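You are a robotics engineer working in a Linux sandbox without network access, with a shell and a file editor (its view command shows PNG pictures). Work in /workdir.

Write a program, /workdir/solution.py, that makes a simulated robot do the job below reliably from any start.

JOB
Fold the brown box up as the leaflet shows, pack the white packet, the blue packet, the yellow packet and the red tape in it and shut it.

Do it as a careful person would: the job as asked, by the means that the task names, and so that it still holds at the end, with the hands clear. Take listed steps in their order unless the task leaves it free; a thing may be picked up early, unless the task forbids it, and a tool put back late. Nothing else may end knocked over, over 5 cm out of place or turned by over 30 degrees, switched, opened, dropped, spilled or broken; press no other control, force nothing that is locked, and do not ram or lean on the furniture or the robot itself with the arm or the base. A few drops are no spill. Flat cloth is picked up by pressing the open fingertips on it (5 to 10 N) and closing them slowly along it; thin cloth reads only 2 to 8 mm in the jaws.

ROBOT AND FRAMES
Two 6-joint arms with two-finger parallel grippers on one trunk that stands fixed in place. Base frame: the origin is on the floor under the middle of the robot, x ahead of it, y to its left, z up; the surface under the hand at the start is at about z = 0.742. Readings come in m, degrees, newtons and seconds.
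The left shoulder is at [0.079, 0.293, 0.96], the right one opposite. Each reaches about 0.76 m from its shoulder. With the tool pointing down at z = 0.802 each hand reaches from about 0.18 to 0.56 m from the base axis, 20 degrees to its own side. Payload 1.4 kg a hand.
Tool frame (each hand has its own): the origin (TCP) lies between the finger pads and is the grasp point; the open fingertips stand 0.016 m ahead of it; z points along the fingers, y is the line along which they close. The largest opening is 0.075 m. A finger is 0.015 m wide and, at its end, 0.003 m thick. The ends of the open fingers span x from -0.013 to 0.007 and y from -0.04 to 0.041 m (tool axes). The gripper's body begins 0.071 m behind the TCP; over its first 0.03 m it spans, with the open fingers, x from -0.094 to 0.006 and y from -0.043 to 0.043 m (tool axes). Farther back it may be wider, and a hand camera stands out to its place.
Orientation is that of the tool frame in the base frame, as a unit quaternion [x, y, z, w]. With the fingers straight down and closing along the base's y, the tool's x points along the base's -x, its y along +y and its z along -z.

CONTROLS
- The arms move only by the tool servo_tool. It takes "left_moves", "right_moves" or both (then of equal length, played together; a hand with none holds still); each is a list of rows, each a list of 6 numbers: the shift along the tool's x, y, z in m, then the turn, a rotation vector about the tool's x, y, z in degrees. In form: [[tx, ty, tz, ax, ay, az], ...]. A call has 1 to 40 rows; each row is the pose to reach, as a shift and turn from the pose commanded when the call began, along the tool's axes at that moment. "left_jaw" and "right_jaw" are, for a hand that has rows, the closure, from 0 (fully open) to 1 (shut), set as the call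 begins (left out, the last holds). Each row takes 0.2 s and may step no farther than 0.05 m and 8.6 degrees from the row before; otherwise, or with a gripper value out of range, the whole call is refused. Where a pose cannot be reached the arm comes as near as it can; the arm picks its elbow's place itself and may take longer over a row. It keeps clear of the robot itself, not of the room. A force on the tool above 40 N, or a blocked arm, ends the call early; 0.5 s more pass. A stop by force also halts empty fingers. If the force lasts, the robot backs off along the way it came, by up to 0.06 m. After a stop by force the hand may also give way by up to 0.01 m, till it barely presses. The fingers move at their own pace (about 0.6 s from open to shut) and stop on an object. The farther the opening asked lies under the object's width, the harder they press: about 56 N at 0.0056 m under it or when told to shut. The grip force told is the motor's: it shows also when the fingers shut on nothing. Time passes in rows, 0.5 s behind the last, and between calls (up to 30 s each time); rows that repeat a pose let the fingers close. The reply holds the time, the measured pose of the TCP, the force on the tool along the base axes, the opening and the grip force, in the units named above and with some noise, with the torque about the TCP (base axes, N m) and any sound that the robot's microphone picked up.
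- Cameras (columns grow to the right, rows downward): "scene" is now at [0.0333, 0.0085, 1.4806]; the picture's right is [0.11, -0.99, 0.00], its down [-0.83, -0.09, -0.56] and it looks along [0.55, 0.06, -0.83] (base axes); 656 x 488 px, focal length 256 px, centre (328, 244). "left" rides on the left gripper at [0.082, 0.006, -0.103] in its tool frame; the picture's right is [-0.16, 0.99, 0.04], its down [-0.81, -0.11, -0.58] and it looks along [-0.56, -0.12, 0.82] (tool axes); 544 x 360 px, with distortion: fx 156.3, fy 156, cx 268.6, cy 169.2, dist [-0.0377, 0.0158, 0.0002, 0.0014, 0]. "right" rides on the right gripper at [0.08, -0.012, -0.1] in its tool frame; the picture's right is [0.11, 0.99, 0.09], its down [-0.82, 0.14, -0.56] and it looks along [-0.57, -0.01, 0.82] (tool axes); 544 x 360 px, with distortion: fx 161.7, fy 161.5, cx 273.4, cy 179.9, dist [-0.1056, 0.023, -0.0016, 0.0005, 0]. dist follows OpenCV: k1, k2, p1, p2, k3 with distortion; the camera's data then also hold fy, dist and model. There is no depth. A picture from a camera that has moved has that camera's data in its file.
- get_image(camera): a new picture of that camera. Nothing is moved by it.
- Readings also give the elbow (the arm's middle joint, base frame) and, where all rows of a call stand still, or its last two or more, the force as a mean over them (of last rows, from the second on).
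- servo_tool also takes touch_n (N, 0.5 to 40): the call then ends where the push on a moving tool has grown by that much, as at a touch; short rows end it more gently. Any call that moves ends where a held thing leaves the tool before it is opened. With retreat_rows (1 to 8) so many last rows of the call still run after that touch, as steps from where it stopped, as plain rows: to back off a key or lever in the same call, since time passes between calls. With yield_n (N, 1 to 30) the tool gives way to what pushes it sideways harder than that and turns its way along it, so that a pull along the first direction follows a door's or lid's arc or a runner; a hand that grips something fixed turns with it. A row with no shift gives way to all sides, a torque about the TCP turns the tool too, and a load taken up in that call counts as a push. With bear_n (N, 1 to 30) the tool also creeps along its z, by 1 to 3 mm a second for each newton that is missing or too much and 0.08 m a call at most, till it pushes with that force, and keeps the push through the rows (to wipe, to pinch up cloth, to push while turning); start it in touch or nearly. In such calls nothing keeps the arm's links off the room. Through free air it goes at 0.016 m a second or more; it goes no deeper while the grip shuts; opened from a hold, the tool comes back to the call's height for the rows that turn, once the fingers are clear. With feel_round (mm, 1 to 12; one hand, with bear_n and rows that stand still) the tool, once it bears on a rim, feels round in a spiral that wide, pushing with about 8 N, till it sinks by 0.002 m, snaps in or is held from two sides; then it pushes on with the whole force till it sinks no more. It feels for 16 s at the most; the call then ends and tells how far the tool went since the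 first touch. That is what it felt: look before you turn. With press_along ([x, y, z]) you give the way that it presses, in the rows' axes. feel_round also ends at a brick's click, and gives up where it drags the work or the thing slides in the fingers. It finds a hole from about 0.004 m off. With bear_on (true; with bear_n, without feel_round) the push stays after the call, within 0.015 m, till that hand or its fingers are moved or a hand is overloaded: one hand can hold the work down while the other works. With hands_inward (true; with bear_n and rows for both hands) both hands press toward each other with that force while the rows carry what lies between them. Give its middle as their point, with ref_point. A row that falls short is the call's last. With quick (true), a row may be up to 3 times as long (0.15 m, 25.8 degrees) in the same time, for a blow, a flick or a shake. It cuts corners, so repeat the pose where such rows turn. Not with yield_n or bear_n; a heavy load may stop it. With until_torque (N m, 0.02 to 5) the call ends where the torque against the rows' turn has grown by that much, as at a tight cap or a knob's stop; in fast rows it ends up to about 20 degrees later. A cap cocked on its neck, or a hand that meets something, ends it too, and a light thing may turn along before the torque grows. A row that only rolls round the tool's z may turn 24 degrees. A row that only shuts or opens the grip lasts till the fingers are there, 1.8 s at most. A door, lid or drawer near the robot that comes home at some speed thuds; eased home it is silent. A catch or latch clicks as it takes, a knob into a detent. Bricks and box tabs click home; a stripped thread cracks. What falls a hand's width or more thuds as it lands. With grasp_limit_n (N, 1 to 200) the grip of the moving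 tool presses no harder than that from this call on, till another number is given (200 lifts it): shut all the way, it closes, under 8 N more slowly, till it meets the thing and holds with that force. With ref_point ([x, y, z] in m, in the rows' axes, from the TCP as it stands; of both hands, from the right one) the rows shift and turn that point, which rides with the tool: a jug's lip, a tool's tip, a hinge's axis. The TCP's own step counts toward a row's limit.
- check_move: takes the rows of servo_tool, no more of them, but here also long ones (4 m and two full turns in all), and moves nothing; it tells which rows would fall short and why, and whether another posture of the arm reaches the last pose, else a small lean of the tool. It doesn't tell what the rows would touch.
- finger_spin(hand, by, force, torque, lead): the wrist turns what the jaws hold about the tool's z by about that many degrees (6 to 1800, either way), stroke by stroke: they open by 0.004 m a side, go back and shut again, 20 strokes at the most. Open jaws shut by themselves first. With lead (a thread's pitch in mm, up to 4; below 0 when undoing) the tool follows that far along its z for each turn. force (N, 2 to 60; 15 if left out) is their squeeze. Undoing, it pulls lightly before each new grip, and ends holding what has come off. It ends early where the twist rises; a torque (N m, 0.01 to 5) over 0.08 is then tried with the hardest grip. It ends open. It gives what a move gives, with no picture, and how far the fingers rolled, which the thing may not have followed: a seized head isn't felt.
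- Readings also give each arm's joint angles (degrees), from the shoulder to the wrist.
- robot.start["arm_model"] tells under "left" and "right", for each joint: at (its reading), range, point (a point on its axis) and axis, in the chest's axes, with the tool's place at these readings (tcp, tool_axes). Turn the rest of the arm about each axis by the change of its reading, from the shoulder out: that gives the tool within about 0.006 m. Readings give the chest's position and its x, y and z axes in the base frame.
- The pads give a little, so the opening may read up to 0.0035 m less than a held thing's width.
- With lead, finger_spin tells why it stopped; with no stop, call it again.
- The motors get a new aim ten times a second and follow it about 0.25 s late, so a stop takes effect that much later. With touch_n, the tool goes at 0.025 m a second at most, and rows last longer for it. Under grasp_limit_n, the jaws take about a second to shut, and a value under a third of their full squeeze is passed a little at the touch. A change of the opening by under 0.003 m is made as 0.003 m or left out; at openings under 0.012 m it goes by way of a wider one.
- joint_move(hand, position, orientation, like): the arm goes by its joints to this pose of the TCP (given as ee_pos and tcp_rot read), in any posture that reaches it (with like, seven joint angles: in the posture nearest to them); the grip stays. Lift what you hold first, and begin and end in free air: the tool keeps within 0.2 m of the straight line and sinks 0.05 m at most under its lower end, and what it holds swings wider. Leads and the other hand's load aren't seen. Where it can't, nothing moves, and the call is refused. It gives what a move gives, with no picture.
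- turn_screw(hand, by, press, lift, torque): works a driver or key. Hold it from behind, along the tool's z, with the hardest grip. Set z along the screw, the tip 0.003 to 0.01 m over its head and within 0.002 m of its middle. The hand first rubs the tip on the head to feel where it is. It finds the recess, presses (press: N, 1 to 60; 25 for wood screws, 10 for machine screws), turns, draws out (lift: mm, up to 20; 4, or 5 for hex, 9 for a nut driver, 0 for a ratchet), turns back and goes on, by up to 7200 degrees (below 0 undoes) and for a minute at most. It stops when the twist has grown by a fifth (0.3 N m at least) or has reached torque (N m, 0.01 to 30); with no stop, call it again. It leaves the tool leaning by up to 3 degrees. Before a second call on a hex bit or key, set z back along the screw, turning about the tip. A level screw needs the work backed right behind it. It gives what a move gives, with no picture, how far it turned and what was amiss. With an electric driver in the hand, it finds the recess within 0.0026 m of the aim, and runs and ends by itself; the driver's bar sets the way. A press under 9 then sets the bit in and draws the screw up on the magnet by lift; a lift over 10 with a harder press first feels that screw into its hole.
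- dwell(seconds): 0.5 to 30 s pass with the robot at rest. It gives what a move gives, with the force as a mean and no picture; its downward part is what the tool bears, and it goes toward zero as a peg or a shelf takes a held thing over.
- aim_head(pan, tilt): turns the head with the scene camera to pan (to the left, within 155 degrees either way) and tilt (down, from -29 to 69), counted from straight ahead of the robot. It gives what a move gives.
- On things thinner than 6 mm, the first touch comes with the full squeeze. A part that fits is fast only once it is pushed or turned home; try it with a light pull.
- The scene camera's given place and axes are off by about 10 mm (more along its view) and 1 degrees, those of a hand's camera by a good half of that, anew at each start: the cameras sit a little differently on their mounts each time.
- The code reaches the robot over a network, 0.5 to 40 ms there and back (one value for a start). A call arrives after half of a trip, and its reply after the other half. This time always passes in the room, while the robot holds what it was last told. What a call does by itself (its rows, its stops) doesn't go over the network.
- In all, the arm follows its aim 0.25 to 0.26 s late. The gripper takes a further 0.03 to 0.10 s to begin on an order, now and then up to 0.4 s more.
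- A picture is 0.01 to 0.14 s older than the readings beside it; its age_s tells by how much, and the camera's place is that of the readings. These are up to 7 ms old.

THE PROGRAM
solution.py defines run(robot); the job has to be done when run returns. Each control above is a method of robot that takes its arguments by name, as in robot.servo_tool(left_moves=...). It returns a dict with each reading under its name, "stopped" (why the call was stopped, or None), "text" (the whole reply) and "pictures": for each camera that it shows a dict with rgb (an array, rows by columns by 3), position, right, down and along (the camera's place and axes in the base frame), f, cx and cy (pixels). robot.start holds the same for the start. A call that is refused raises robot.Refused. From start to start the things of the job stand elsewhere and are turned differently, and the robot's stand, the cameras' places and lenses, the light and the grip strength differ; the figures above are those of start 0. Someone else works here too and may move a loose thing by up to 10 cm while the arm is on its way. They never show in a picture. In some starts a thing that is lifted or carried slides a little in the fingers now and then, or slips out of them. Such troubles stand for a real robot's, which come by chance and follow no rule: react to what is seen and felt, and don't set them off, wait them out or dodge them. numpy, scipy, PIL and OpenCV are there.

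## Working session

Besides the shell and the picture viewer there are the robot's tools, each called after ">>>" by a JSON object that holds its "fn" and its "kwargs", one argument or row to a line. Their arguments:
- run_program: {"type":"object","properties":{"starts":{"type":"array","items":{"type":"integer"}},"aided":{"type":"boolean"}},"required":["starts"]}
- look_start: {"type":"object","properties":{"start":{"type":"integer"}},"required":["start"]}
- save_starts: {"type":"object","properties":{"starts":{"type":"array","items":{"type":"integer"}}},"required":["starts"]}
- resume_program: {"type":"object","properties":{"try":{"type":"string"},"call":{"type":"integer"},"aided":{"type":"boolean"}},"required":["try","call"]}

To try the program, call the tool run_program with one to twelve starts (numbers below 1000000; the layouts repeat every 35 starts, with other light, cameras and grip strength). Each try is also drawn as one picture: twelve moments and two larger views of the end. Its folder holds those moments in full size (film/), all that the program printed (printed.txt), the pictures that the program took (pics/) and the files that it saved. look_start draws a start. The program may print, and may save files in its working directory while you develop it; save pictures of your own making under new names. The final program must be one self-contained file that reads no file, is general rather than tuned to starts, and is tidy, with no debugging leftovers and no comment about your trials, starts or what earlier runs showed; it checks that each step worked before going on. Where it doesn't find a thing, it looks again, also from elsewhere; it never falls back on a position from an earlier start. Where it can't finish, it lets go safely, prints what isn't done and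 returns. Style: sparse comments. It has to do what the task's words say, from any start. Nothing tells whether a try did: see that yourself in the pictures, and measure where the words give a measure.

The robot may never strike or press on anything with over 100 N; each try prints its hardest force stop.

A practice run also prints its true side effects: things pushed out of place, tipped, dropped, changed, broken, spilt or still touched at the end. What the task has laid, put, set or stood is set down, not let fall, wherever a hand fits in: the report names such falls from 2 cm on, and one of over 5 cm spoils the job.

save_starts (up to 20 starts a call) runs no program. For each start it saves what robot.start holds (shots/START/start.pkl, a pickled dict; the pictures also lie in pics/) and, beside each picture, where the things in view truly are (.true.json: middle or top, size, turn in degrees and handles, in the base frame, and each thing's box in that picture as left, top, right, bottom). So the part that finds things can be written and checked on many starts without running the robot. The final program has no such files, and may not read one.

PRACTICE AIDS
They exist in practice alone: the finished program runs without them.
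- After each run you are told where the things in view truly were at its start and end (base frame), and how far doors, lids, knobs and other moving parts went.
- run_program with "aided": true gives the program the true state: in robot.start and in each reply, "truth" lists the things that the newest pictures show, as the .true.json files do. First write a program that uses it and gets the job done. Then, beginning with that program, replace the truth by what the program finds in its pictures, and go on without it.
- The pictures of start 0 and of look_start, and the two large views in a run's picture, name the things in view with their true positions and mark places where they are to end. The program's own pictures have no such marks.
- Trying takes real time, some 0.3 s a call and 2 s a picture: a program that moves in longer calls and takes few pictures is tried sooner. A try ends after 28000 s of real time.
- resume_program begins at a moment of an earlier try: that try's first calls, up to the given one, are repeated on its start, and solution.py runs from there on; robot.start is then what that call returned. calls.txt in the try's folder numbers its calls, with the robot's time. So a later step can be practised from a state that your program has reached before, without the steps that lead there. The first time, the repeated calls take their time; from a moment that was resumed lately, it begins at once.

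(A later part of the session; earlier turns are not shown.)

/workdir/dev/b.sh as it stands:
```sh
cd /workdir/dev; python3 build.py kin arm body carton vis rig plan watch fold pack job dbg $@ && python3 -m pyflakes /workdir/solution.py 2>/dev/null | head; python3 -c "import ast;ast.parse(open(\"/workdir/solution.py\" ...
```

```bash
cd /workdir && ls dev && wc -l dev/*.py | tail -40
```

```text
aided.py
arm.py
b.sh
body.py
brief.py
build.py
carton.py
dbg.py
fold.py
job.py
kin.py
last.sh
layouts.pkl
mall.sh
mock.py
mont.py
old
pack.py
plan.py
resume.txt
rig.py
show.py
t1.py
t2.py
t3.py
vis.py
watch.py
x1.py
x2.py
x3.py
x4.py
x5.py
    39 dev/aided.py
   121 dev/arm.py
    67 dev/body.py
    18 dev/brief.py
     7 dev/build.py
   116 dev/carton.py
    82 dev/dbg.py
   344 dev/fold.py
   101 dev/job.py
    91 dev/kin.py
    39 dev/mock.py
     8 dev/mont.py
   161 dev/pack.py
   249 dev/plan.py
   119 dev/rig.py
    15 dev/show.py
    14 dev/t1.py
    11 dev/t2.py
     9 dev/t3.py
   167 dev/vis.py
    81 dev/watch.py
     6 dev/x1.py
     4 dev/x2.py
    27 dev/x3.py
    10 dev/x4.py
     7 dev/x5.py
  1913 total
```

```bash
cd /workdir/dev && cat fold.py
```

```text
from watch import *

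# ---------------------------------------------------------------- folding

SIDES = ("left side", "right side")
FRONT = family("front wall") | {"left front ear", "right front ear"}
STANDING = {"front wall": 90, "wall top": 90, "inner wall": 90}
CREASED = {"front wall": 10, "wall top": 56, "inner wall": 11}
NUDGED = {"left front ear": 125, "right front ear": 125}
SPRING = 0.6  # the share of its bend that a crease keeps


class Folder(Watcher):
    """Each move is a generator: it plans up to its yield, raising NoWay if it can't, and acts after it."""

    def stroke(self, name, held):
        """Bends a panel on, to the held angle at most: one fingertip pins the card behind the crease, the other takes the panel along."""
        _, length, angle = self.box.crease(name)
        pin = (-min(length + 7, 67 - length * cosd(angle)), CARD / 2)
        held = min(held, 50 - 2.5 * pin[0])
        depth = CARD / 2 - np.dot([sind(held), -cosd(held)], pin)
        low, share, press = (-2.5 - min(self.whim, 0.5) * 3, 0.08, 31) if angle < 9 else (0, 0, 26 if angle < 50 else 20)
        touched, nudged = (STANDING, NUDGED) if name in STANDING else ({name, PANELS[name].parent}, {})

        def end(way):
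            if held < 90 + way.tilt:
                return way.tilt, length * cosd(held - way.tilt) - pin[0] * cosd(way.tilt)
            width = max(depth / sind(180 - held + way.tilt), -pin[0] - 24)
            return np.degrees(np.arcsin(depth / width)) + held - 180, width

        def path(way):
            start = way.at(pin, low, 75, press, share)
            bends = ((length * cosd(angle) - pin[0] - 2, angle + 1.2 * way.tilt), (end(way)[1], held))[:1 + (angle > 20)]
            return [start.backed(0.025 + length * sind(angle) * MM), start, way.at(pin, 0, 75).backed(0.075)] + \
                [way.at(pin, way.tilt, width, press).but(box=self.box.bent({name: self.box.angles[name] + bend - angle, **nudged}))
                 for width, bend in bends]

        places = (0, -15, 15, -30, 30) if "wing" in name else (0, -22, 22, -36, 36, -50, 50)
        ways = self.straddles(name, places, (0, -12, 12, -22, 22, -30, 30), (30, 26, 22))
        way = first(self.ranked(ways, path, {"floor", *touched}), "the " + name)
        yield way

        def tilt_to(tilts, closer, **options):
            width = arm.opening / MM
            self.go(arm, *(way.at(pin, tilt, max(width - closer / 2, narrowest), press, -0.01, 0.003 * tilt) for tilt in tilts),
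                    jaws={arm: max(width - closer, narrowest) * MM}, **options); self.say('tilt', way)
            return narrowest + 1.5 < arm.opening / MM < width - 1.5

        arm, (last, narrowest) = way.arm, end(way)
        self.park(self.other(arm))
        self.land(arm, *way.path[:2]); self.say('press', way)
        width = length * cosd(angle) - pin[0]
        jaws = {arm: (width - 11) * MM}
        self.go(arm, way.at(pin, low, width, press, share, drag=-low), jaws=jaws, grasp_limit_n=16 if low else 11, wait=6); self.say('squeeze', way)
        if low:  # A flat panel is lifted by friction alone, and its edge creeps off the pad unless that is done quickly.
            self.go(arm, *(way.at(pin, tilt, min(width, arm.opening / MM), press, drag=-low) for tilt in [low] * 5 + [*np.linspace(3.5, way.tilt, 6)]),
                    jaws=jaws, grasp_limit_n=22); self.say('break', way)
            press = 26
        else:
            tilt_to(np.linspace(3, way.tilt, 8), 14, grasp_limit_n=11)
        for _ in range(6 * (angle > 20)):
            if not tilt_to([way.tilt] * 2, 11):
                break
        width = arm.opening / MM
        tilt = last if width < narrowest + 3 else way.tilt
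        self.go(arm, way.at(pin, tilt, width, press, 0.3 * (tilt < way.tilt), 0.1), jaws=None, wait=32); self.say('held', way)
        for share, force in ((0.15, 12), (0.5, 6), (0.75, 0)):
            self.go(arm, way.at(np.add(pin, (0, 3 * (not force))), tilt * (1 - share), width + share * (75 - width), force), grasp_limit_n=200)
        self.go(arm, way.path[2])
        self.watch(arm, {name: self.box.angles[name] + min(20, SPRING * held - angle)})

    def fold_ear(self, name, held):
        """Pushes an ear round its crease while the other hand holds the box down."""
        hinge, _, angle = self.box.crease(name)
        point = (-3 * np.sign(hinge[2, 0]), 46)

        def push(way, bend, force=0.0):
            return way.against(self.box.bent({name: bend}), name, point, force)

        def path(way):
            stances = [push(way, bend) for bend in np.linspace(angle - 15, held, 6)]
            return [stances[0].shifted(0.045 * UP).but(box=None), *stances, push(way, 0.45 * held).shifted(0.045 * UP)]

        ways = self.pokes(hinge[:3, 3])
        for way in ways:
            way.cost += max(0, 1 + 2 * way.axes[:, 0] @ hinge[:3, 1]) + ((way.arm is self.left) != ("front" in name))
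        spots = list(product((0, -35, 35), (255, 200, 125) if "front" in name else (-122, -175, -60)))
        way, pin = first(self.pinned(self.ranked(ways, path, {name}), spots, 12), "the " + name)
        yield way, pin

        arm = way.arm
        self.park(arm)
        self.land(pin.arm, pin.path[0], pin.path[-1])
        self.travel(arm, way.path[0])
        self.go(arm, way.path[1]); self.say('start', arm)
        self.go(arm, *[push(way, bend, bend / 120) for bend in np.linspace(angle - 15, held, 24)[1:]])
        self.robot.dwell(seconds=7); self.say('held', arm)
        self.go(arm, *[push(way, bend) for bend in np.linspace(held, 0.45 * held, 10)[1:]], way.path[-1])
        self.leave(pin.arm, pin.path[0])
        self.park(pin.arm)
        self.watch(arm, {name: SPRING * held})

    def behind(self, way, wall, mark, opening, force=0.0):
        """The outer pad against the front wall or the panels on it, its tip level with a mark that far (mm) from the floor."""
        bends = np.cumsum([wall, self.box.angles["wall top"], self.box.angles["inner wall"]])
        ends = np.cumsum([0] + [PANELS[name].length for name in STANDING])
        chain = np.vstack([[0, 0], np.cumsum(np.diff(ends)[:, None] * np.c_[cosd(bends), sind(bends)], 0)])
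        profile = np.vstack([[np.interp(mark, ends, line) for line in chain.T], chain[ends > mark]])
        across, back = turn(way.tilt * UP)[:2, :2].T
        tip = across * (np.max(profile @ across) + CARD / 2) + back * (profile[0] @ back)
        tip += back * max(0, 3 - tip[1]) / back[1]
        push = way.hinge[:3, :3] @ turn(135 * EX) @ unit(np.r_[0, profile[np.argmax(profile @ across)]]) * force
        return way.at(tip - across * opening, way.tilt, opening).but(push=push, box=self.box.bent({"front wall": wall}))

    def raise_front(self):
        """Lifts the inner wall's edge, so that the front wall's crease gives, while the other hand holds the floor down."""
        def path(way):
            start = self.behind(way, wall, 92, 30).shifted(0.008 * way.hinge[:3, 1])
            end = self.behind(way, 42, 92, 50).shifted(0.012 * way.hinge[:3, 1])
            return [start.backed(0.04), start, *(self.behind(way, bend, 92, 50, 4) for bend in np.linspace(wall, 76, 8)), end, end.backed(0.04)]

        wall = self.box.angles["front wall"]
        ways = self.straddles("front wall", (0, -25, 25, -50), (0, -12, 12, -24), (-36, -42))
        way, pin = first(self.pinned(self.ranked(ways, path, STANDING), list(product((0, 35), (10, -20, 35))), 18), "the inner wall")
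        yield way, pin

        arm = way.arm
        self.park(pin.arm)
        self.travel(arm, way.path[0])
        self.land(pin.arm, pin.path[0], pin.path[-1])
        self.go(arm, way.path[1])
        self.settle(arm, arm.goal); self.say('under', way)
        self.go(arm, way.path[2].but(push=-3 * way.hinge[:3, 1]), speed=0.02, wait=1); self.say('under', way)
        for stance in way.path[2:-2]:  #D
            self.go(arm, stance, speed=0.05); self.say('lift', way)  #D
        self.robot.dwell(seconds=7); self.say('held', way)
        self.go(arm, *way.path[-2:])
        self.leave(pin.arm, pin.path[0])
        self.park(pin.arm)
        self.watch(arm, {"front wall": 42})

    def crease_top(self):
        """Clamps the wall's top flat with the inner wall and tilts both, so that the first of its two creases gives first."""
        def clamp(way, bend, load=0.0):
            wall = max(slope - bend, 2)
            box = self.box.bent({"front wall": wall, "wall top": 0.85 * bend, "inner wall": 0.15 * bend, **NUDGED})
            tip = turn(wall * UP)[:2, :2] @ [np.interp(bend, (40, 100), (42, 49)), CARD / 2]
            return way.at(tip, wall + bend - 90, np.interp(bend, (0, 40, 100), (3, 9, 6)), 20 * load, 0.2, 0.3 * load).but(box=box)

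        def loose(way, box, angle, height):
            crease = apply(invert(way.hinge) @ box.frames["wall top"], PANELS["wall top"].hinge[:3, 3])[1:] / MM
            return way.at(crease + turn(angle * UP)[:2, :2] @ [height, 18], angle - 90, 30).but(box=box)

        def path(way):
            start, end = loose(way, self.box, slope, -9), loose(way, self.box.bent(CREASED), 77, 8)
            return [start.backed(0.08), start, *(clamp(way, bend, bend > 0) for bend in (0, slope, 80, 88 + way.tilt)), end, end.backed(0.07)]

        slope = self.box.angles["front wall"] + self.box.crease("inner wall")[2] / 2
        ways = self.straddles("front wall", (0, -12, 12, -26, 26, -42, 42), (0, -10, 10, -20, 20, -28, 28), (14,))
        way = first(self.ranked(ways, path, STANDING), "the inner wall")
        yield way

        arm = way.arm
        self.park(self.other(arm))
        self.travel(arm, way.path[0])
        self.go(arm, way.path[1])
        self.settle(arm, arm.goal); self.say('around', way)
        self.go(arm, way.path[2], jaws={arm: 0}, grasp_limit_n=200, wait=3); self.say('clamp', way)
        for k in range(5):  #D
            self.go(arm, *(clamp(way, bend, min(1, bend / 30)) for bend in np.linspace(0, 88 + way.tilt, 26)[1 + 5 * k:6 + 5 * k]), jaws=None); self.say('bend', way)  #D
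        self.robot.dwell(seconds=8); self.say('held', way)
        self.go(arm, *(clamp(way, 70 + (18 + way.tilt) * load, load) for load in np.linspace(0.85, 0.2, 6)), jaws=None); self.say('back', way)
        self.go(arm, clamp(way, 75).but(opening=0.02), wait=3)
        self.go(arm, *way.path[-2:])
        self.watch(arm, CREASED)

    def roll_front(self):
        """One finger stands the front wall up and backs it, the other turns the inner wall down till its tabs are in the slots."""
        def roll(way, bend):
            top = min(0.85 * bend, 90)
            box = self.box.bent({"front wall": 90, "wall top": top, "inner wall": bend - top})
            tip = apply(invert(way.hinge) @ box.frames["inner wall"] @ PANELS["inner wall"].hinge, [0, 0.037, -CARD / 2 * MM])[1:] / MM
            tilt = -np.degrees(np.arctan2(max(tip[1] - 44, 0), CARD / 2 - tip[0]))
            return way.at(tip, tilt, (CARD / 2 - tip[0]) / cosd(tilt)).but(box=box)

        def path(way):
            start = self.behind(way, wall, 44, 75).shifted(0.008 * way.hinge[:3, 1])
            stances = [self.behind(way, bend, 44, 75) for bend in np.linspace(wall, 90, 7)]
            stances += [roll(way, bend) for bend in np.linspace(52, 180, 11)]
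            loose = stances[-1].but(opening=0.03)
            return [start.shifted(0.06 * way.hinge[:3, 1] + 0.06 * UP), start, *stances, loose, loose.backed(0.06)]

        wall = self.box.angles["front wall"]
        ways = self.straddles("front wall", (0, -25, 25, -45), (0, -12, 12, -24), (-44,), [self.left])
        way, pin = first(self.pinned(self.ranked(ways, path, FRONT), list(product((0, 35), (0, 20))), 24), "the front wall")
        yield way, pin

        arm = way.arm
        self.park(pin.arm)
        self.travel(arm, way.path[0])
        self.land(pin.arm, pin.path[0], pin.path[-1])
        self.go(arm, way.path[1])
        for stance in way.path[2:-2]:
            self.insist(arm, stance, 10, speed=0.04, grasp_limit_n=200); self.say('roll', way)
            if arm.opening > stance.opening + 0.012:
                raise Setback("the inner wall jams")
        self.go(arm, way.path[-3].but(push=arm.push), jaws={arm: 0.004}, wait=10); self.say('squeezed', way)
        self.go(arm, way.path[-2].but(opening=arm.opening + 0.02), wait=3); self.say('open', way)
        self.go(arm, way.path[-1], jaws=None)
        self.leave(pin.arm, pin.path[0])
        self.park(arm)
        self.watch(pin.arm, STANDING)

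    def lock_front(self, along):
        """Presses the tabs home, with the fingertips' edge across the wall's top."""
        def path(way):
            stance = Stance(frame(apply(self.box.pose, np.array([along, -92, 55]) * MM), way.axes), 0, -28 * UP)
            return [stance.shifted(0.035 * UP), stance]

        ways = [way for arm in self.arms for way in self.squared(arm, (-5, -15, -25), spins=(90, -90))]
        way = first(self.ranked(ways, path, FRONT), "the front wall's top")
        yield way

        self.park(self.other(way.arm))
        self.land(way.arm, *way.path); self.say('ridge', way.arm)
        self.go(way.arm, way.path[1].but(push=-31 * UP), wait=20); self.say('ridge', way.arm)
        self.leave(way.arm, way.path[0])
        self.watch(way.arm, STANDING)

    def raise_back(self):
        """Draws the back wall up by the taut lid, so that its crease gives first, and then pushes both over."""
        def bent(total):
            lid = max(total - 90, min(total / 4, 10))
            return self.box.bent({"back wall": total - lid, "lid": lid})

        def pull(way):
            def grip(bend, force=0.0):
                box = self.box.bent({"back wall": bend, "lid": 0, "flap": self.box.angles["flap"] + 4})
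                return way.around(box, "flap", 18).but(push=box.frames["lid"][:3, :3] @ [0, force, force / 4])

            start, end = way.around(self.box, "flap", 18, 24), grip(way.tilt)
            return [start.backed(0.04), start, way.around(self.box, "flap", 18),
                    *(grip(bend, 4) for bend in np.linspace(self.box.angles["back wall"], way.tilt, 7)[1:]),
                    end, end.but(opening=0.03), end.but(opening=0.03).backed(0.04)]

        def push(way, total):
            stance = way.against(bent(total), "lid", (way.along, np.interp(total, (10, 25, 50, 80), (175, 165, 160, 70))), palm=True)
            return stance.shifted(max(0, self.table[2, 3] + 0.004 + 0.0075 * abs(way.axes[2, 0]) - stance.pose[2, 3]) * UP)

        def shove(way):
            start = push(way, 3).shifted(0.022 * self.box.pose[:3, 1])
            return [start.backed(0.06), start] + [push(way, total) for total in (3, 25, 50, 80, 105, 130)] + [push(way, 50).backed(0.05)]

        pulls = self.straddles("flap", (0, 30, -30), (0, -15, 15, -30, 30), (60, 50, 42), [self.right])
        puller = first(self.ranked(pulls, pull, family("lid")), "the flap")
        shoves = [way for along in (0, 40) for way in self.squared(self.right, (-40, -34), along=along)]
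        pusher = first(self.ranked(shoves, shove, family("back wall")), "the lid")
        pin = first(self.pins(puller, list(product((0, 35), (-45, -25, -60))), 16, puller.path[3:-3:2] + pusher.path[-3:-1]), "the box's floor")
        yield puller, pusher, pin

        arm = self.right
        self.park(pin.arm)
        self.travel(arm, puller.path[0])
        self.land(pin.arm, pin.path[0], pin.path[-1])
        self.go(arm, puller.path[1])
        self.go(arm, puller.path[2], wait=3); self.say('pinch', arm)
        self.go(arm, *puller.path[3:-3], speed=0.05)
        self.robot.dwell(seconds=7); self.say('drawn', arm)
        for stance in puller.path[-3:]:
            self.go(arm, stance, wait=1)
        self.box = bent(25)
        self.travel(arm, pusher.path[0])
        self.go(arm, *pusher.path[1:3], speed=0.04); self.say('under', arm)
        self.go(arm, *[push(pusher, total) for total in range(5, 131, 5)])
        self.robot.dwell(seconds=7); self.say('held', arm)
        self.go(arm, *[push(pusher, total) for total in range(125, 45, -5)], pusher.path[-1])
        self.box = self.box.bent({"back wall": 43, "lid": 16})
        self.leave(pin.arm, pin.path[0])
        self.park(arm)
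        self.watch(pin.arm, {"back wall": 43, "lid": 16})

    def shut(self):
        """One hand pushes the lid over; the other is first a stop before the box, then tucks the flap in."""
        def bent(total, flap=55):
            wall = np.interp(total, (0, 64, 125), (0, 45, 90))
            return self.box.bent({"back wall": wall, "lid": total - wall, "flap": flap})

        def push(way, total, force=0.0):
            reach = np.interp(total, (50, 80, 150), (160, 66, 60)) if total < 150 else 52 / sind(total - 90)
            return way.against(bent(total), "lid", (way.along, reach), force, True, 0.066)

        def tuck(way, total, flap):
            box, upward = bent(total, flap), way.axes[:, 1] * np.sign(way.axes[2, 1])
            return Stance(frame(apply(box.frames["flap"], [way.along * MM, 0.361, -0.0015]) + upward * 0.0375, way.axes), 0.075, box=box)

        def pushes(way):
            return [push(way, start).backed(0.05), *(push(way, total, 2) for total in (start, 80, 110, 140, 167)),
                    push(way, 180, 12), push(way, 180).backed(0.05)]

        def stops(way):
            stance = way.at(apply(self.box.pose, [way.along * MM, -0.102, -0.002]), 8)
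            return [stance.backed(0.07).but(box=bent(140)), stance.but(box=bent(140))]

        def tucks(way):
            return [tuck(way, 152, 50).backed(0.02), tuck(way, 154, 55), tuck(way, 159, 92), tuck(way, 167.5, 101)]

        start = min(self.box.angles["back wall"] + self.box.angles["lid"] - 14, 100)
        touched = set(SIZES) | family("back wall")
        lid, stop, flap = first(((lid, stop, flap) for along in (0, 25)
                                 for lid in self.ranked(self.squared(self.right, (-36,), (0, 8, -8), along=along), pushes, touched)
                                 for flap in islice(self.ranked(self.squared(self.left, (25, 32, 40), (0, 10, -10), along=along), tucks, touched | FRONT, lid.path[4:6]), 1)
                                 for stop in self.ranked(self.squared(self.left, (35, 42, 28), along=along), stops, touched | FRONT | {"floor"}, lid.path[4:5])),
                                "the lid")
        yield lid, stop, flap

        def both(upper, lower):
            force = self.left.push + 0.8 * self.left.lack()
            force[2] = np.clip(force[2], -2, 1)
            self.move({self.right: [(upper.pose, upper.push - force * [1, 1, 0, 0, 0, 0])], self.left: [(lower.pose, force)]}, speed=0.03, wait=1); self.say('both', self.left)

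        self.park(self.right)
        self.land(self.left, *stop.path)
        self.travel(self.right, lid.path[0])
        self.go(self.right, *[push(lid, total, np.interp(total, (78, 135), (0, 2))) for total in np.linspace(start, 140, 20)], speed=0.06); self.say('round', self.right)
        self.leave(self.left, stop.path[0])
        self.watch(self.left, {"back wall": 90, "lid": 50})
        self.go(self.right, *[push(lid, total, 2) for total in (145, 150, 156)], speed=0.04); self.say('lid', self.right)
        self.box = bent(156)
        self.travel(self.left, tuck(flap, 152, 50).backed(0.02))
        self.go(self.left, tuck(flap, 154, 55))
        for angle in (58, 64, 70, 76, 82, 88, 92, 92):
            both(push(lid, 154), tuck(flap, 159, angle))
        for total in (162, 165, 167.5):
            both(push(lid, total - 3), tuck(flap, total, 92))
        for angle in (95, 98, 101, 104, 107):
            both(push(lid, 165), tuck(flap, 167.5, angle))
        both(push(lid, 169, 5), tuck(flap, 168, angle))
        away = tuck(flap, 168, angle).shifted(0.005 * UP - 0.008 * self.box.pose[:3, 1])
        self.go(self.left, away, away.backed(0.05), speed=0.04); self.say('away', self.left)
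        self.go(self.right, *[push(lid, total, 5) for total in (174, 177, 180)], push(lid, 180, 12), speed=0.03, wait=10); self.say('press', self.right)
        self.go(self.right, push(lid, 180), push(lid, 180).shifted(0.004 * (UP + self.box.pose[:3, 1])), push(lid, 180).backed(0.05), speed=0.02)
        self.box = bent(180, 90)
        self.park(self.right)
        self.watch(self.left, {"back wall": 90, "lid": 90, "flap": 90})
```

```bash
cd /workdir/dev && bash b.sh aided x5 && cat x5.py aided.py && cat plan.py
```

```text
from aided import *
def run(robot):
    s=Aided(Spy(robot)); s.record=False; s.begin(); s.quiet=('tilt','press','close','start','squeeze','stand','pinched','dragged','lift','under')
    def f():
        s.crease("inner wall",16,50)
        for m in ((s.raise_front,),(s.crease_top,),(s.roll_front,),(s.lock_front,0)): s.act(*m)
    guarded(s,f)
from dbg import *
class Aided(Dev):
    record=True; stop=None
    def begin(s):
        s.survey()
        t=s.robot.known['brown box']
        s.off=s.box.pose@invert(frame([*t['centre'][:2],s.box.pose[2,3]],turn(UP*t['yaw'])))
        s.things={n:true_thing(s,n) for n in SIZES}
    def shots(s,arm,kind,expected):
        if not s.record: return s.robot.dwell(seconds=0.5)
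        views=[s.look(arm)]*(arm is not None)+[s.look()]
        if kind=='box' and s.robot.calls%2:
            keep=s.box; s.box=true_box(s); views+=list(islice(s.peeks(s.box.pose[:3,3],.16),1)); s.box=keep
        os.makedirs('rec',exist_ok=True)
        pickle.dump(dict(kind=kind,views=[pack_view(v) for v in views],expected=expected,state=state_of(s),age=dict(s.robot.age)),open(f'rec/{s.robot.calls}.pkl','wb'))
    def watch(s,arm,angles):
        s.shots(arm,'box',angles)
        keep=s.box=s.box.bent(angles); s.box=true_box(s)
        s.things={n:true_thing(s,n,t.pose) for n,t in s.things.items()}
        tell(s,'watch')
        if gap(keep.pose,s.box.pose)[0]>.04: raise SystemError('box moved')
    def watch_thing(s,arm,name):
        s.shots(arm,'thing',name)
        s.things[name]=true_thing(s,name,s.things[name].pose); s.box=true_box(s)
        tell(s,'watch')
    def planned(s,move,args,ways):
        Dev.planned(s,move,args,ways)
        if move.__name__==s.stop: raise SystemError('stop')
def guarded(rig,f):
    import traceback
    try: f()
    except Exception as e: log('END',rig.robot.calls,repr(e),WHYS,[(f.name,f.lineno) for f in traceback.extract_tb(e.__traceback__)][-5:])
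    else: log('DONE',rig.robot.calls,rig.robot.time)
    save(rig)
def resumed(robot,cls=Aided):
    name=open('/workdir/dev/resume.txt').read().split()
    for n in name:
        rig=load(cls,robot,n); rig.stop=None; rig.quiet=(); rig.snaps=()
        if all(np.linalg.norm((a.read@invert(TIP))[:3,3]-robot.start[a.name+'_ee_pos'])<.0015 for a in rig.arms) and n.split('/')[0][3:]==os.path.basename(os.getcwd())[3:] or len(name)==1: return rig
from rig import *

# ---------------------------------------------------------------- planning


class Stance:
    """A hand's pose and opening, the force and torque that it pushes with, and the box as it then is."""

    def __init__(self, pose, opening=0.0, push=(), box=None):
        self.pose, self.opening, self.push, self.box = pose, opening, np.r_[push, np.zeros(6)][:6], box

    def but(self, **changes):
        return Stance(**{**vars(self), **changes})

    def shifted(self, shift):
        return self.but(pose=frame(shift) @ self.pose, push=())

    def backed(self, distance):
        return self.shifted(-distance * self.pose[:3, 2])


class Straddle(SimpleNamespace):
    """A way to hold the jaws across a crease. Places are (out, up) in mm from the crease."""

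    def at(self, inner, tilt, opening, press=0.0, share=0.0, moment=0.0, drag=0.0):
        """The inner fingertip at a place; the press acts that share of the way to the outer one."""
        axes = turn(tilt * EX)
        across = axes[:, 1] * opening * MM
        middle = np.r_[self.along, inner] * MM + across / 2 + axes[:, 2] * 7.5 * MM * abs(sind(self.lean))
        pose = self.hinge @ frame(middle, axes @ turn(self.lean * EY) @ turn(self.flip * UP) @ DOWN)
        torque = np.cross(self.hinge[:3, :3] @ across * (share - 0.5), -press * UP) + moment * self.hinge[:3, 0]
        return Stance(pose, opening * MM, np.r_[-press * UP - drag * self.hinge[:3, 1], torque])

    def around(self, box, name, radius, opening=0.0):
        """The fingers to both sides of a panel, that far from its crease."""
        way = Straddle(**{**vars(self), "hinge": box.frames[name] @ PANELS[name].hinge})
        return way.at((radius, opening / 2), -90, opening).but(box=box)


class Poke(SimpleNamespace):
    """A way to hold the fingers, with fixed axes, against the card."""

    EDGES = np.vstack([np.linspace(FINGER[k], FINGER[k + 4], 25) * [1, sign, 1] for k in (1, 3) for sign in (1, -1)])

    def at(self, place, press=0.0, opening=0.0):
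        """The fingertips' lowest corner at the height of a place."""
        rise = np.abs(self.axes[2, :2]) @ [0.0075, 0.003 + opening / 2]
        return Stance(frame(place + rise * UP, self.axes), opening, -press * UP)

    def against(self, box, name, point, force=0.0, palm=False, opening=0.0):
        """At a point (mm, in the hinge's frame) of a panel's outer face."""
        panel, face = PANELS[name], box.frames[name]
        axes = face[:3, :3].T @ self.axes
        tip = apply(panel.hinge, np.r_[point, 0] * MM) - np.sign(self.axes[2, 1]) * axes[:, 1] * opening / 2
        hand = np.vstack([self.EDGES, *[KNUCKLE, KNUCKLE * [1, -1, 1]] * palm])
        edges = (tip + np.vstack([hand + np.sign(hand) * EY * opening / 2, *[PALM] * palm]) @ axes.T) / MM
        sunk = np.max(edges[panel.outside(edges) < 0, 2]) + CARD / 2
        return Stance(frame(apply(face, tip - sunk * MM * UP), self.axes), opening, force * face[:3, 2], box)


def first(ways, what):
    for way in ways:
        return way
    raise NoWay(f"no hand gets at {what}")


class Planner(Rig):
    demand, whim = 0.0, 0.0
    random = np.random.default_rng(0)

    def other(self, arm):
        return self.left if arm is self.right else self.right

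    def straddles(self, name, places, leans=(0,), tilts=(0,), arms=None):
        hinge = self.box.crease(name)[0]
        return [Straddle(arm=arm, hinge=hinge, along=along, flip=flip, lean=lean, tilt=tilt,
                         cost=abs(lean) / 60 + abs(along - places[0]) / 400 + (tilts[0] - tilt) / 25)
                for arm, along, flip, lean, tilt in product(arms or self.arms, places, (0, 180), leans, tilts)]

    def pokes(self, place, leans=(15, 0, 30, 42), rolls=(0, -45, 45, -90, 90), banks=(0,), arms=None):
        """Ways that lean out from the shoulder."""
        ways = []
        for arm, lean, roll, bank in product(arms or self.arms, leans, rolls, banks):
            heading = np.degrees(np.arctan2(*(place - arm.points[0])[1::-1]))
            axes = turn(heading * UP) @ turn(-lean * EY) @ turn(bank * EX) @ turn(roll * UP) @ DOWN
            ways.append(Poke(arm=arm, axes=axes, place=place, cost=(abs(lean - leans[0]) + abs(bank)) / 60 + abs(roll) / 400))
            ways[-1].dbg = lean, roll, bank  #D
        return ways

    def squared(self, arm, tilts, leans=(0, 15, -15, 30, -30, 40), spins=(0, 180), **more):
        """Ways that are square to the box: tilted toward its front and leaning toward its right."""
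        return [Poke(arm=arm, axes=self.box.pose[:3, :3] @ turn(tilt * EX) @ turn(lean * EY) @ turn(spin * UP) @ DOWN,
                     dbg=(tilt, lean, spin),  #D
                     cost=abs(lean) / 60 + abs(tilt - tilts[0]) / 40, **more) for tilt, lean, spin in product(tilts, leans, spins)]

    def clutter(self, but=()):
        return np.vstack([self.beyond] + [thing.cloud for name, thing in self.things.items() if name not in but])

    def on_table(self, points):
        """How far inside the table's edges points lie."""
        local = apply(invert(self.table), points)[..., :2]
        return np.min(np.minimum(local - TABLE[0] * MM, TABLE[2] * MM - local))

    def room(self, arm, angles, opening, cloud, touched, others):
        """How free a posture is: under 0 it is barred, from 1 on it is roomy."""
        shape = Shape(arm, angles, opening, arm.base(angles))
        lowest = min(shape.corners[8:, 2].min(), (shape.balls[:, 2] - shape.RADII).min())
        rooms = (shape.from_trunk() - 0.02, shape.distance(self.leaflet) - 0.01, lowest - self.table[2, 3] - 0.006,
                 min(map(shape.from_arm, others)) - 0.025, 2 * (shape.distance(cloud) - 0.003),
                 2 * (shape.distance(touched, fingers=False) - 0.003))
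        self.why = "plate leaflet table arm things touched".split()[np.argmin(rooms)]  #D
        return min(rooms) / 0.015

    def ease(self, arm, path, touched, others):
        """The least room along a path of stances."""
        least, postures = 1.0, []
        for stance in path:
            angles, margin = arm.solve(stance.pose)
            self.why = "reach"  #D
            if margin > 0 and np.any(stance.push):
                asked, force = sum(arm.motors(stance.pose, stance.push)), stance.push[:3]
                margin = min(margin, arm.margin(asked))
                least = min(least, Shape(arm, asked, stance.opening).from_trunk() / 0.015 - 1)
                if least < self.demand: self.why = "virtual"  #D
                if force[2] < -6:
                    least = min(least, self.on_table(stance.pose[:3, 3] + np.cross(force, stance.push[3:]) / (force @ force)) / 0.015 - 0.7)
                    if least < self.demand and self.why == "reach": self.why = "edge"  #D
            least = min(least, (margin - 1) / 8)
            if least < self.demand or postures and abs(angles[5] - postures[-1][5]) > 120:
                return -1
            postures.append(angles)
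        for angles, stance in zip(postures, path):
            box = stance.box or self.box
            cloud = np.vstack([self.clutter(touched), box.cloud(set(PANELS) - set(touched))])
            least = min(least, self.room(arm, angles, stance.opening, cloud, box.cloud(set(PANELS) & set(touched)), others))
            if least < self.demand:
                self.why += str(path.index(stance))  #D
                break
        return least

    def ranked(self, ways, path, touched=(), beside=None):
        """The ways that are free along their paths, best first. The other arm is parked or at the stances beside."""
        others = {self.other(arm): [self.shape(arm, stance.pose, stance.opening) for stance in beside or [Stance(self.parked(arm))]]
                  for arm in self.arms}
        queue = sorted((way.cost - 1 + self.whim * self.random.random(), k, False) for k, way in enumerate(ways))
        while queue:
            cost, k, tried = heapq.heappop(queue)
            way = ways[k]
            if tried:
                yield way
                continue
            way.path = path(way)
            ease = self.ease(way.arm, way.path, touched, others[way.arm])
            way.ease = ease; WHYS[self.why] = WHYS.get(self.why, 0) + 1  #D
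            if ease >= self.demand:
                heapq.heappush(queue, (cost + 1 - ease, k, True))

    def pins(self, way, spots, force, beside=None):
        """Ways for the other hand to hold the box down at one of the spots (mm on the flat blank)."""
        def path(pin):
            stance = pin.at(pin.place, force)
            return [stance.backed(0.08), stance.backed(0.04), stance]

        ways = [pin for spot in spots for pin in self.pokes(apply(self.box.pose, np.r_[spot, CARD / 2] * MM),
                                                            banks=(0, -20, 20, -35, 35), arms=[self.other(way.arm)])]
        touched = {name for name, panel in PANELS.items() if panel.outside(np.array(spots)).min() < 0}
        return self.ranked(ways, path, touched, beside or way.path[::len(way.path) // 6 + 1] + way.path[-1:])

    def pinned(self, ways, spots, force):
        return ((way, pin) for way in islice(ways, 3) for pin in self.pins(way, spots, force))

    def travel(self, arm, stance):
        """Takes a hand through free air to a stance."""
        start, end = arm.solve(arm.goal)[0], arm.solve(stance.pose)[0]
        other = self.shape(self.other(arm), self.other(arm).goal, self.other(arm).opening)
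        cloud, opening, table = np.vstack([self.clutter(), self.box.cloud()]), max(arm.opening, stance.opening or 0), self.table[2, 3]

        def room(angles):
            tips = apply(arm.base(angles) @ arm.forward(angles), [[0, -opening / 2, 0], [0, opening / 2, 0]])
            return min(self.room(arm, angles, opening, cloud, cloud[:0], [other]), (tips[:, 2].min() - table) / 0.015)

        def raised(pose, height):
            place = np.r_[pose[:2, 3], max(pose[2, 3], table + height)]
            return np.clip(arm.solve(frame(place, pose[:3, :3]))[0], *(arm.range + [10, -10]).T)

        def drawn_in(angles, posture):
            return np.r_[angles[0], posture, angles[5]]

        routes = [[]] + [[raised(arm.goal, h), raised(stance.pose, h)] for h in (0.1, 0.15, 0.22)]
        routes += [[route[0], drawn_in(start, posture), drawn_in(end, posture), route[1]]
                   for posture in ([15, 95, 65, 90], [-10, 105, 50, 90], [-20, 85, 50, 90]) for route in routes[1:3]]
        ends, best = (room(start), room(end)), (-np.inf, None)
        for route in routes:
            stops = [start, *route, end]
            path = np.vstack([np.linspace(a, b, int(np.max(np.abs(b - a) / [2, 2, 2, 5, 5, 8])) + 2) for a, b in zip(stops, stops[1:])])
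            away = [np.max(np.abs(path - angles) / [4, 4, 4, 10, 10, 20], 1) for angles in (start, end)]
            wanted = np.minimum(1.5, np.minimum(ends[0] + away[0] / 2, ends[1] + away[1] / 2) - 0.3)
            lack = min(room(angles) - want for angles, want in zip(path, wanted))
            best = max(best, (lack, route), key=lambda found: found[0])
            if lack >= 0:
                break
        if best[0] < 0: log('  travel lacks %.1f' % best[0], len(best[1]), arm.name)  #D
        if best[0] < -1.6:
            raise Failed(f"the {arm.name} arm has no free way")
        self.swing(arm, stance.pose, best[1], stance.opening)
        if np.abs(arm.inverse(arm.read)[0] - arm.motors(stance.pose)[0]).max() > 0.8:
            self.jump(arm, stance.pose)

    def park(self, *arms):
        for arm in arms:
            if gap(arm.goal, self.parked(arm))[0] > 0.02:
                self.travel(arm, Stance(self.parked(arm), None))

    def go(self, arm, *stances, **options):
        """Goes through stances. A stop because something has left the jaws slackens both arms; they take up their stances again."""
        jaws, other = options.pop("jaws", {arm: stances[-1].opening}), self.other(arm)
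        paths, kept = {arm: [(stance.pose, stance.push) for stance in stances]}, [(other.goal, other.push)]
        for _ in range(4):
            stopped = self.move(paths, jaws=jaws, **options)["stopped"]
            if "held thing" not in (stopped or ""):
                break
            paths = {arm: paths[arm][-1:], other: kept}
        if stopped:
            raise Setback(f"the {arm.name} hand was stopped")

    def land(self, arm, above, stance):
        """Comes down to a stance and lets its push build up."""
        self.travel(arm, above)
        self.go(arm, stance.shifted(0.005 * unit((above.pose - stance.pose)[:3, 3])))
        self.settle(arm, arm.goal)
        light = unit(stance.push) * min(np.linalg.norm(stance.push), 4.5)
        self.go(arm, *(stance.but(push=light * k / 3) for k in range(4)), stance, speed=0.013, wait=1)

    def leave(self, arm, above):
        self.go(arm, above.but(pose=blend(arm.goal, above.pose, 0.02)), above)

    def insist(self, arm, stance, most, **options):
        """Goes to a stance against a load, pushing with as much as it takes up to a limit."""
        push = arm.push + 0.7 * arm.lack()
        self.go(arm, stance.but(push=push * most / max(np.linalg.norm(push), most)), **options)

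    def withdraw(self):
        """Lets go and takes the hands off the work."""
        for arm in self.arms:
            if gap(arm.goal, self.parked(arm))[0] > 0.02:
                here = Stance(arm.pose, min(arm.opening + 0.02 * (arm.opening > 0.001), 0.075))
                rise = np.clip(self.table[2, 3] + 0.1 - here.pose[2, 3], 0.01, 0.1)
                for stance in (here, here.backed(0.003), here.backed(rise / 2).shifted(rise / 2 * UP)):
                    self.move({arm: stance.pose}, jaws={arm: stance.opening}, wait=2, grasp_limit_n=200)
```

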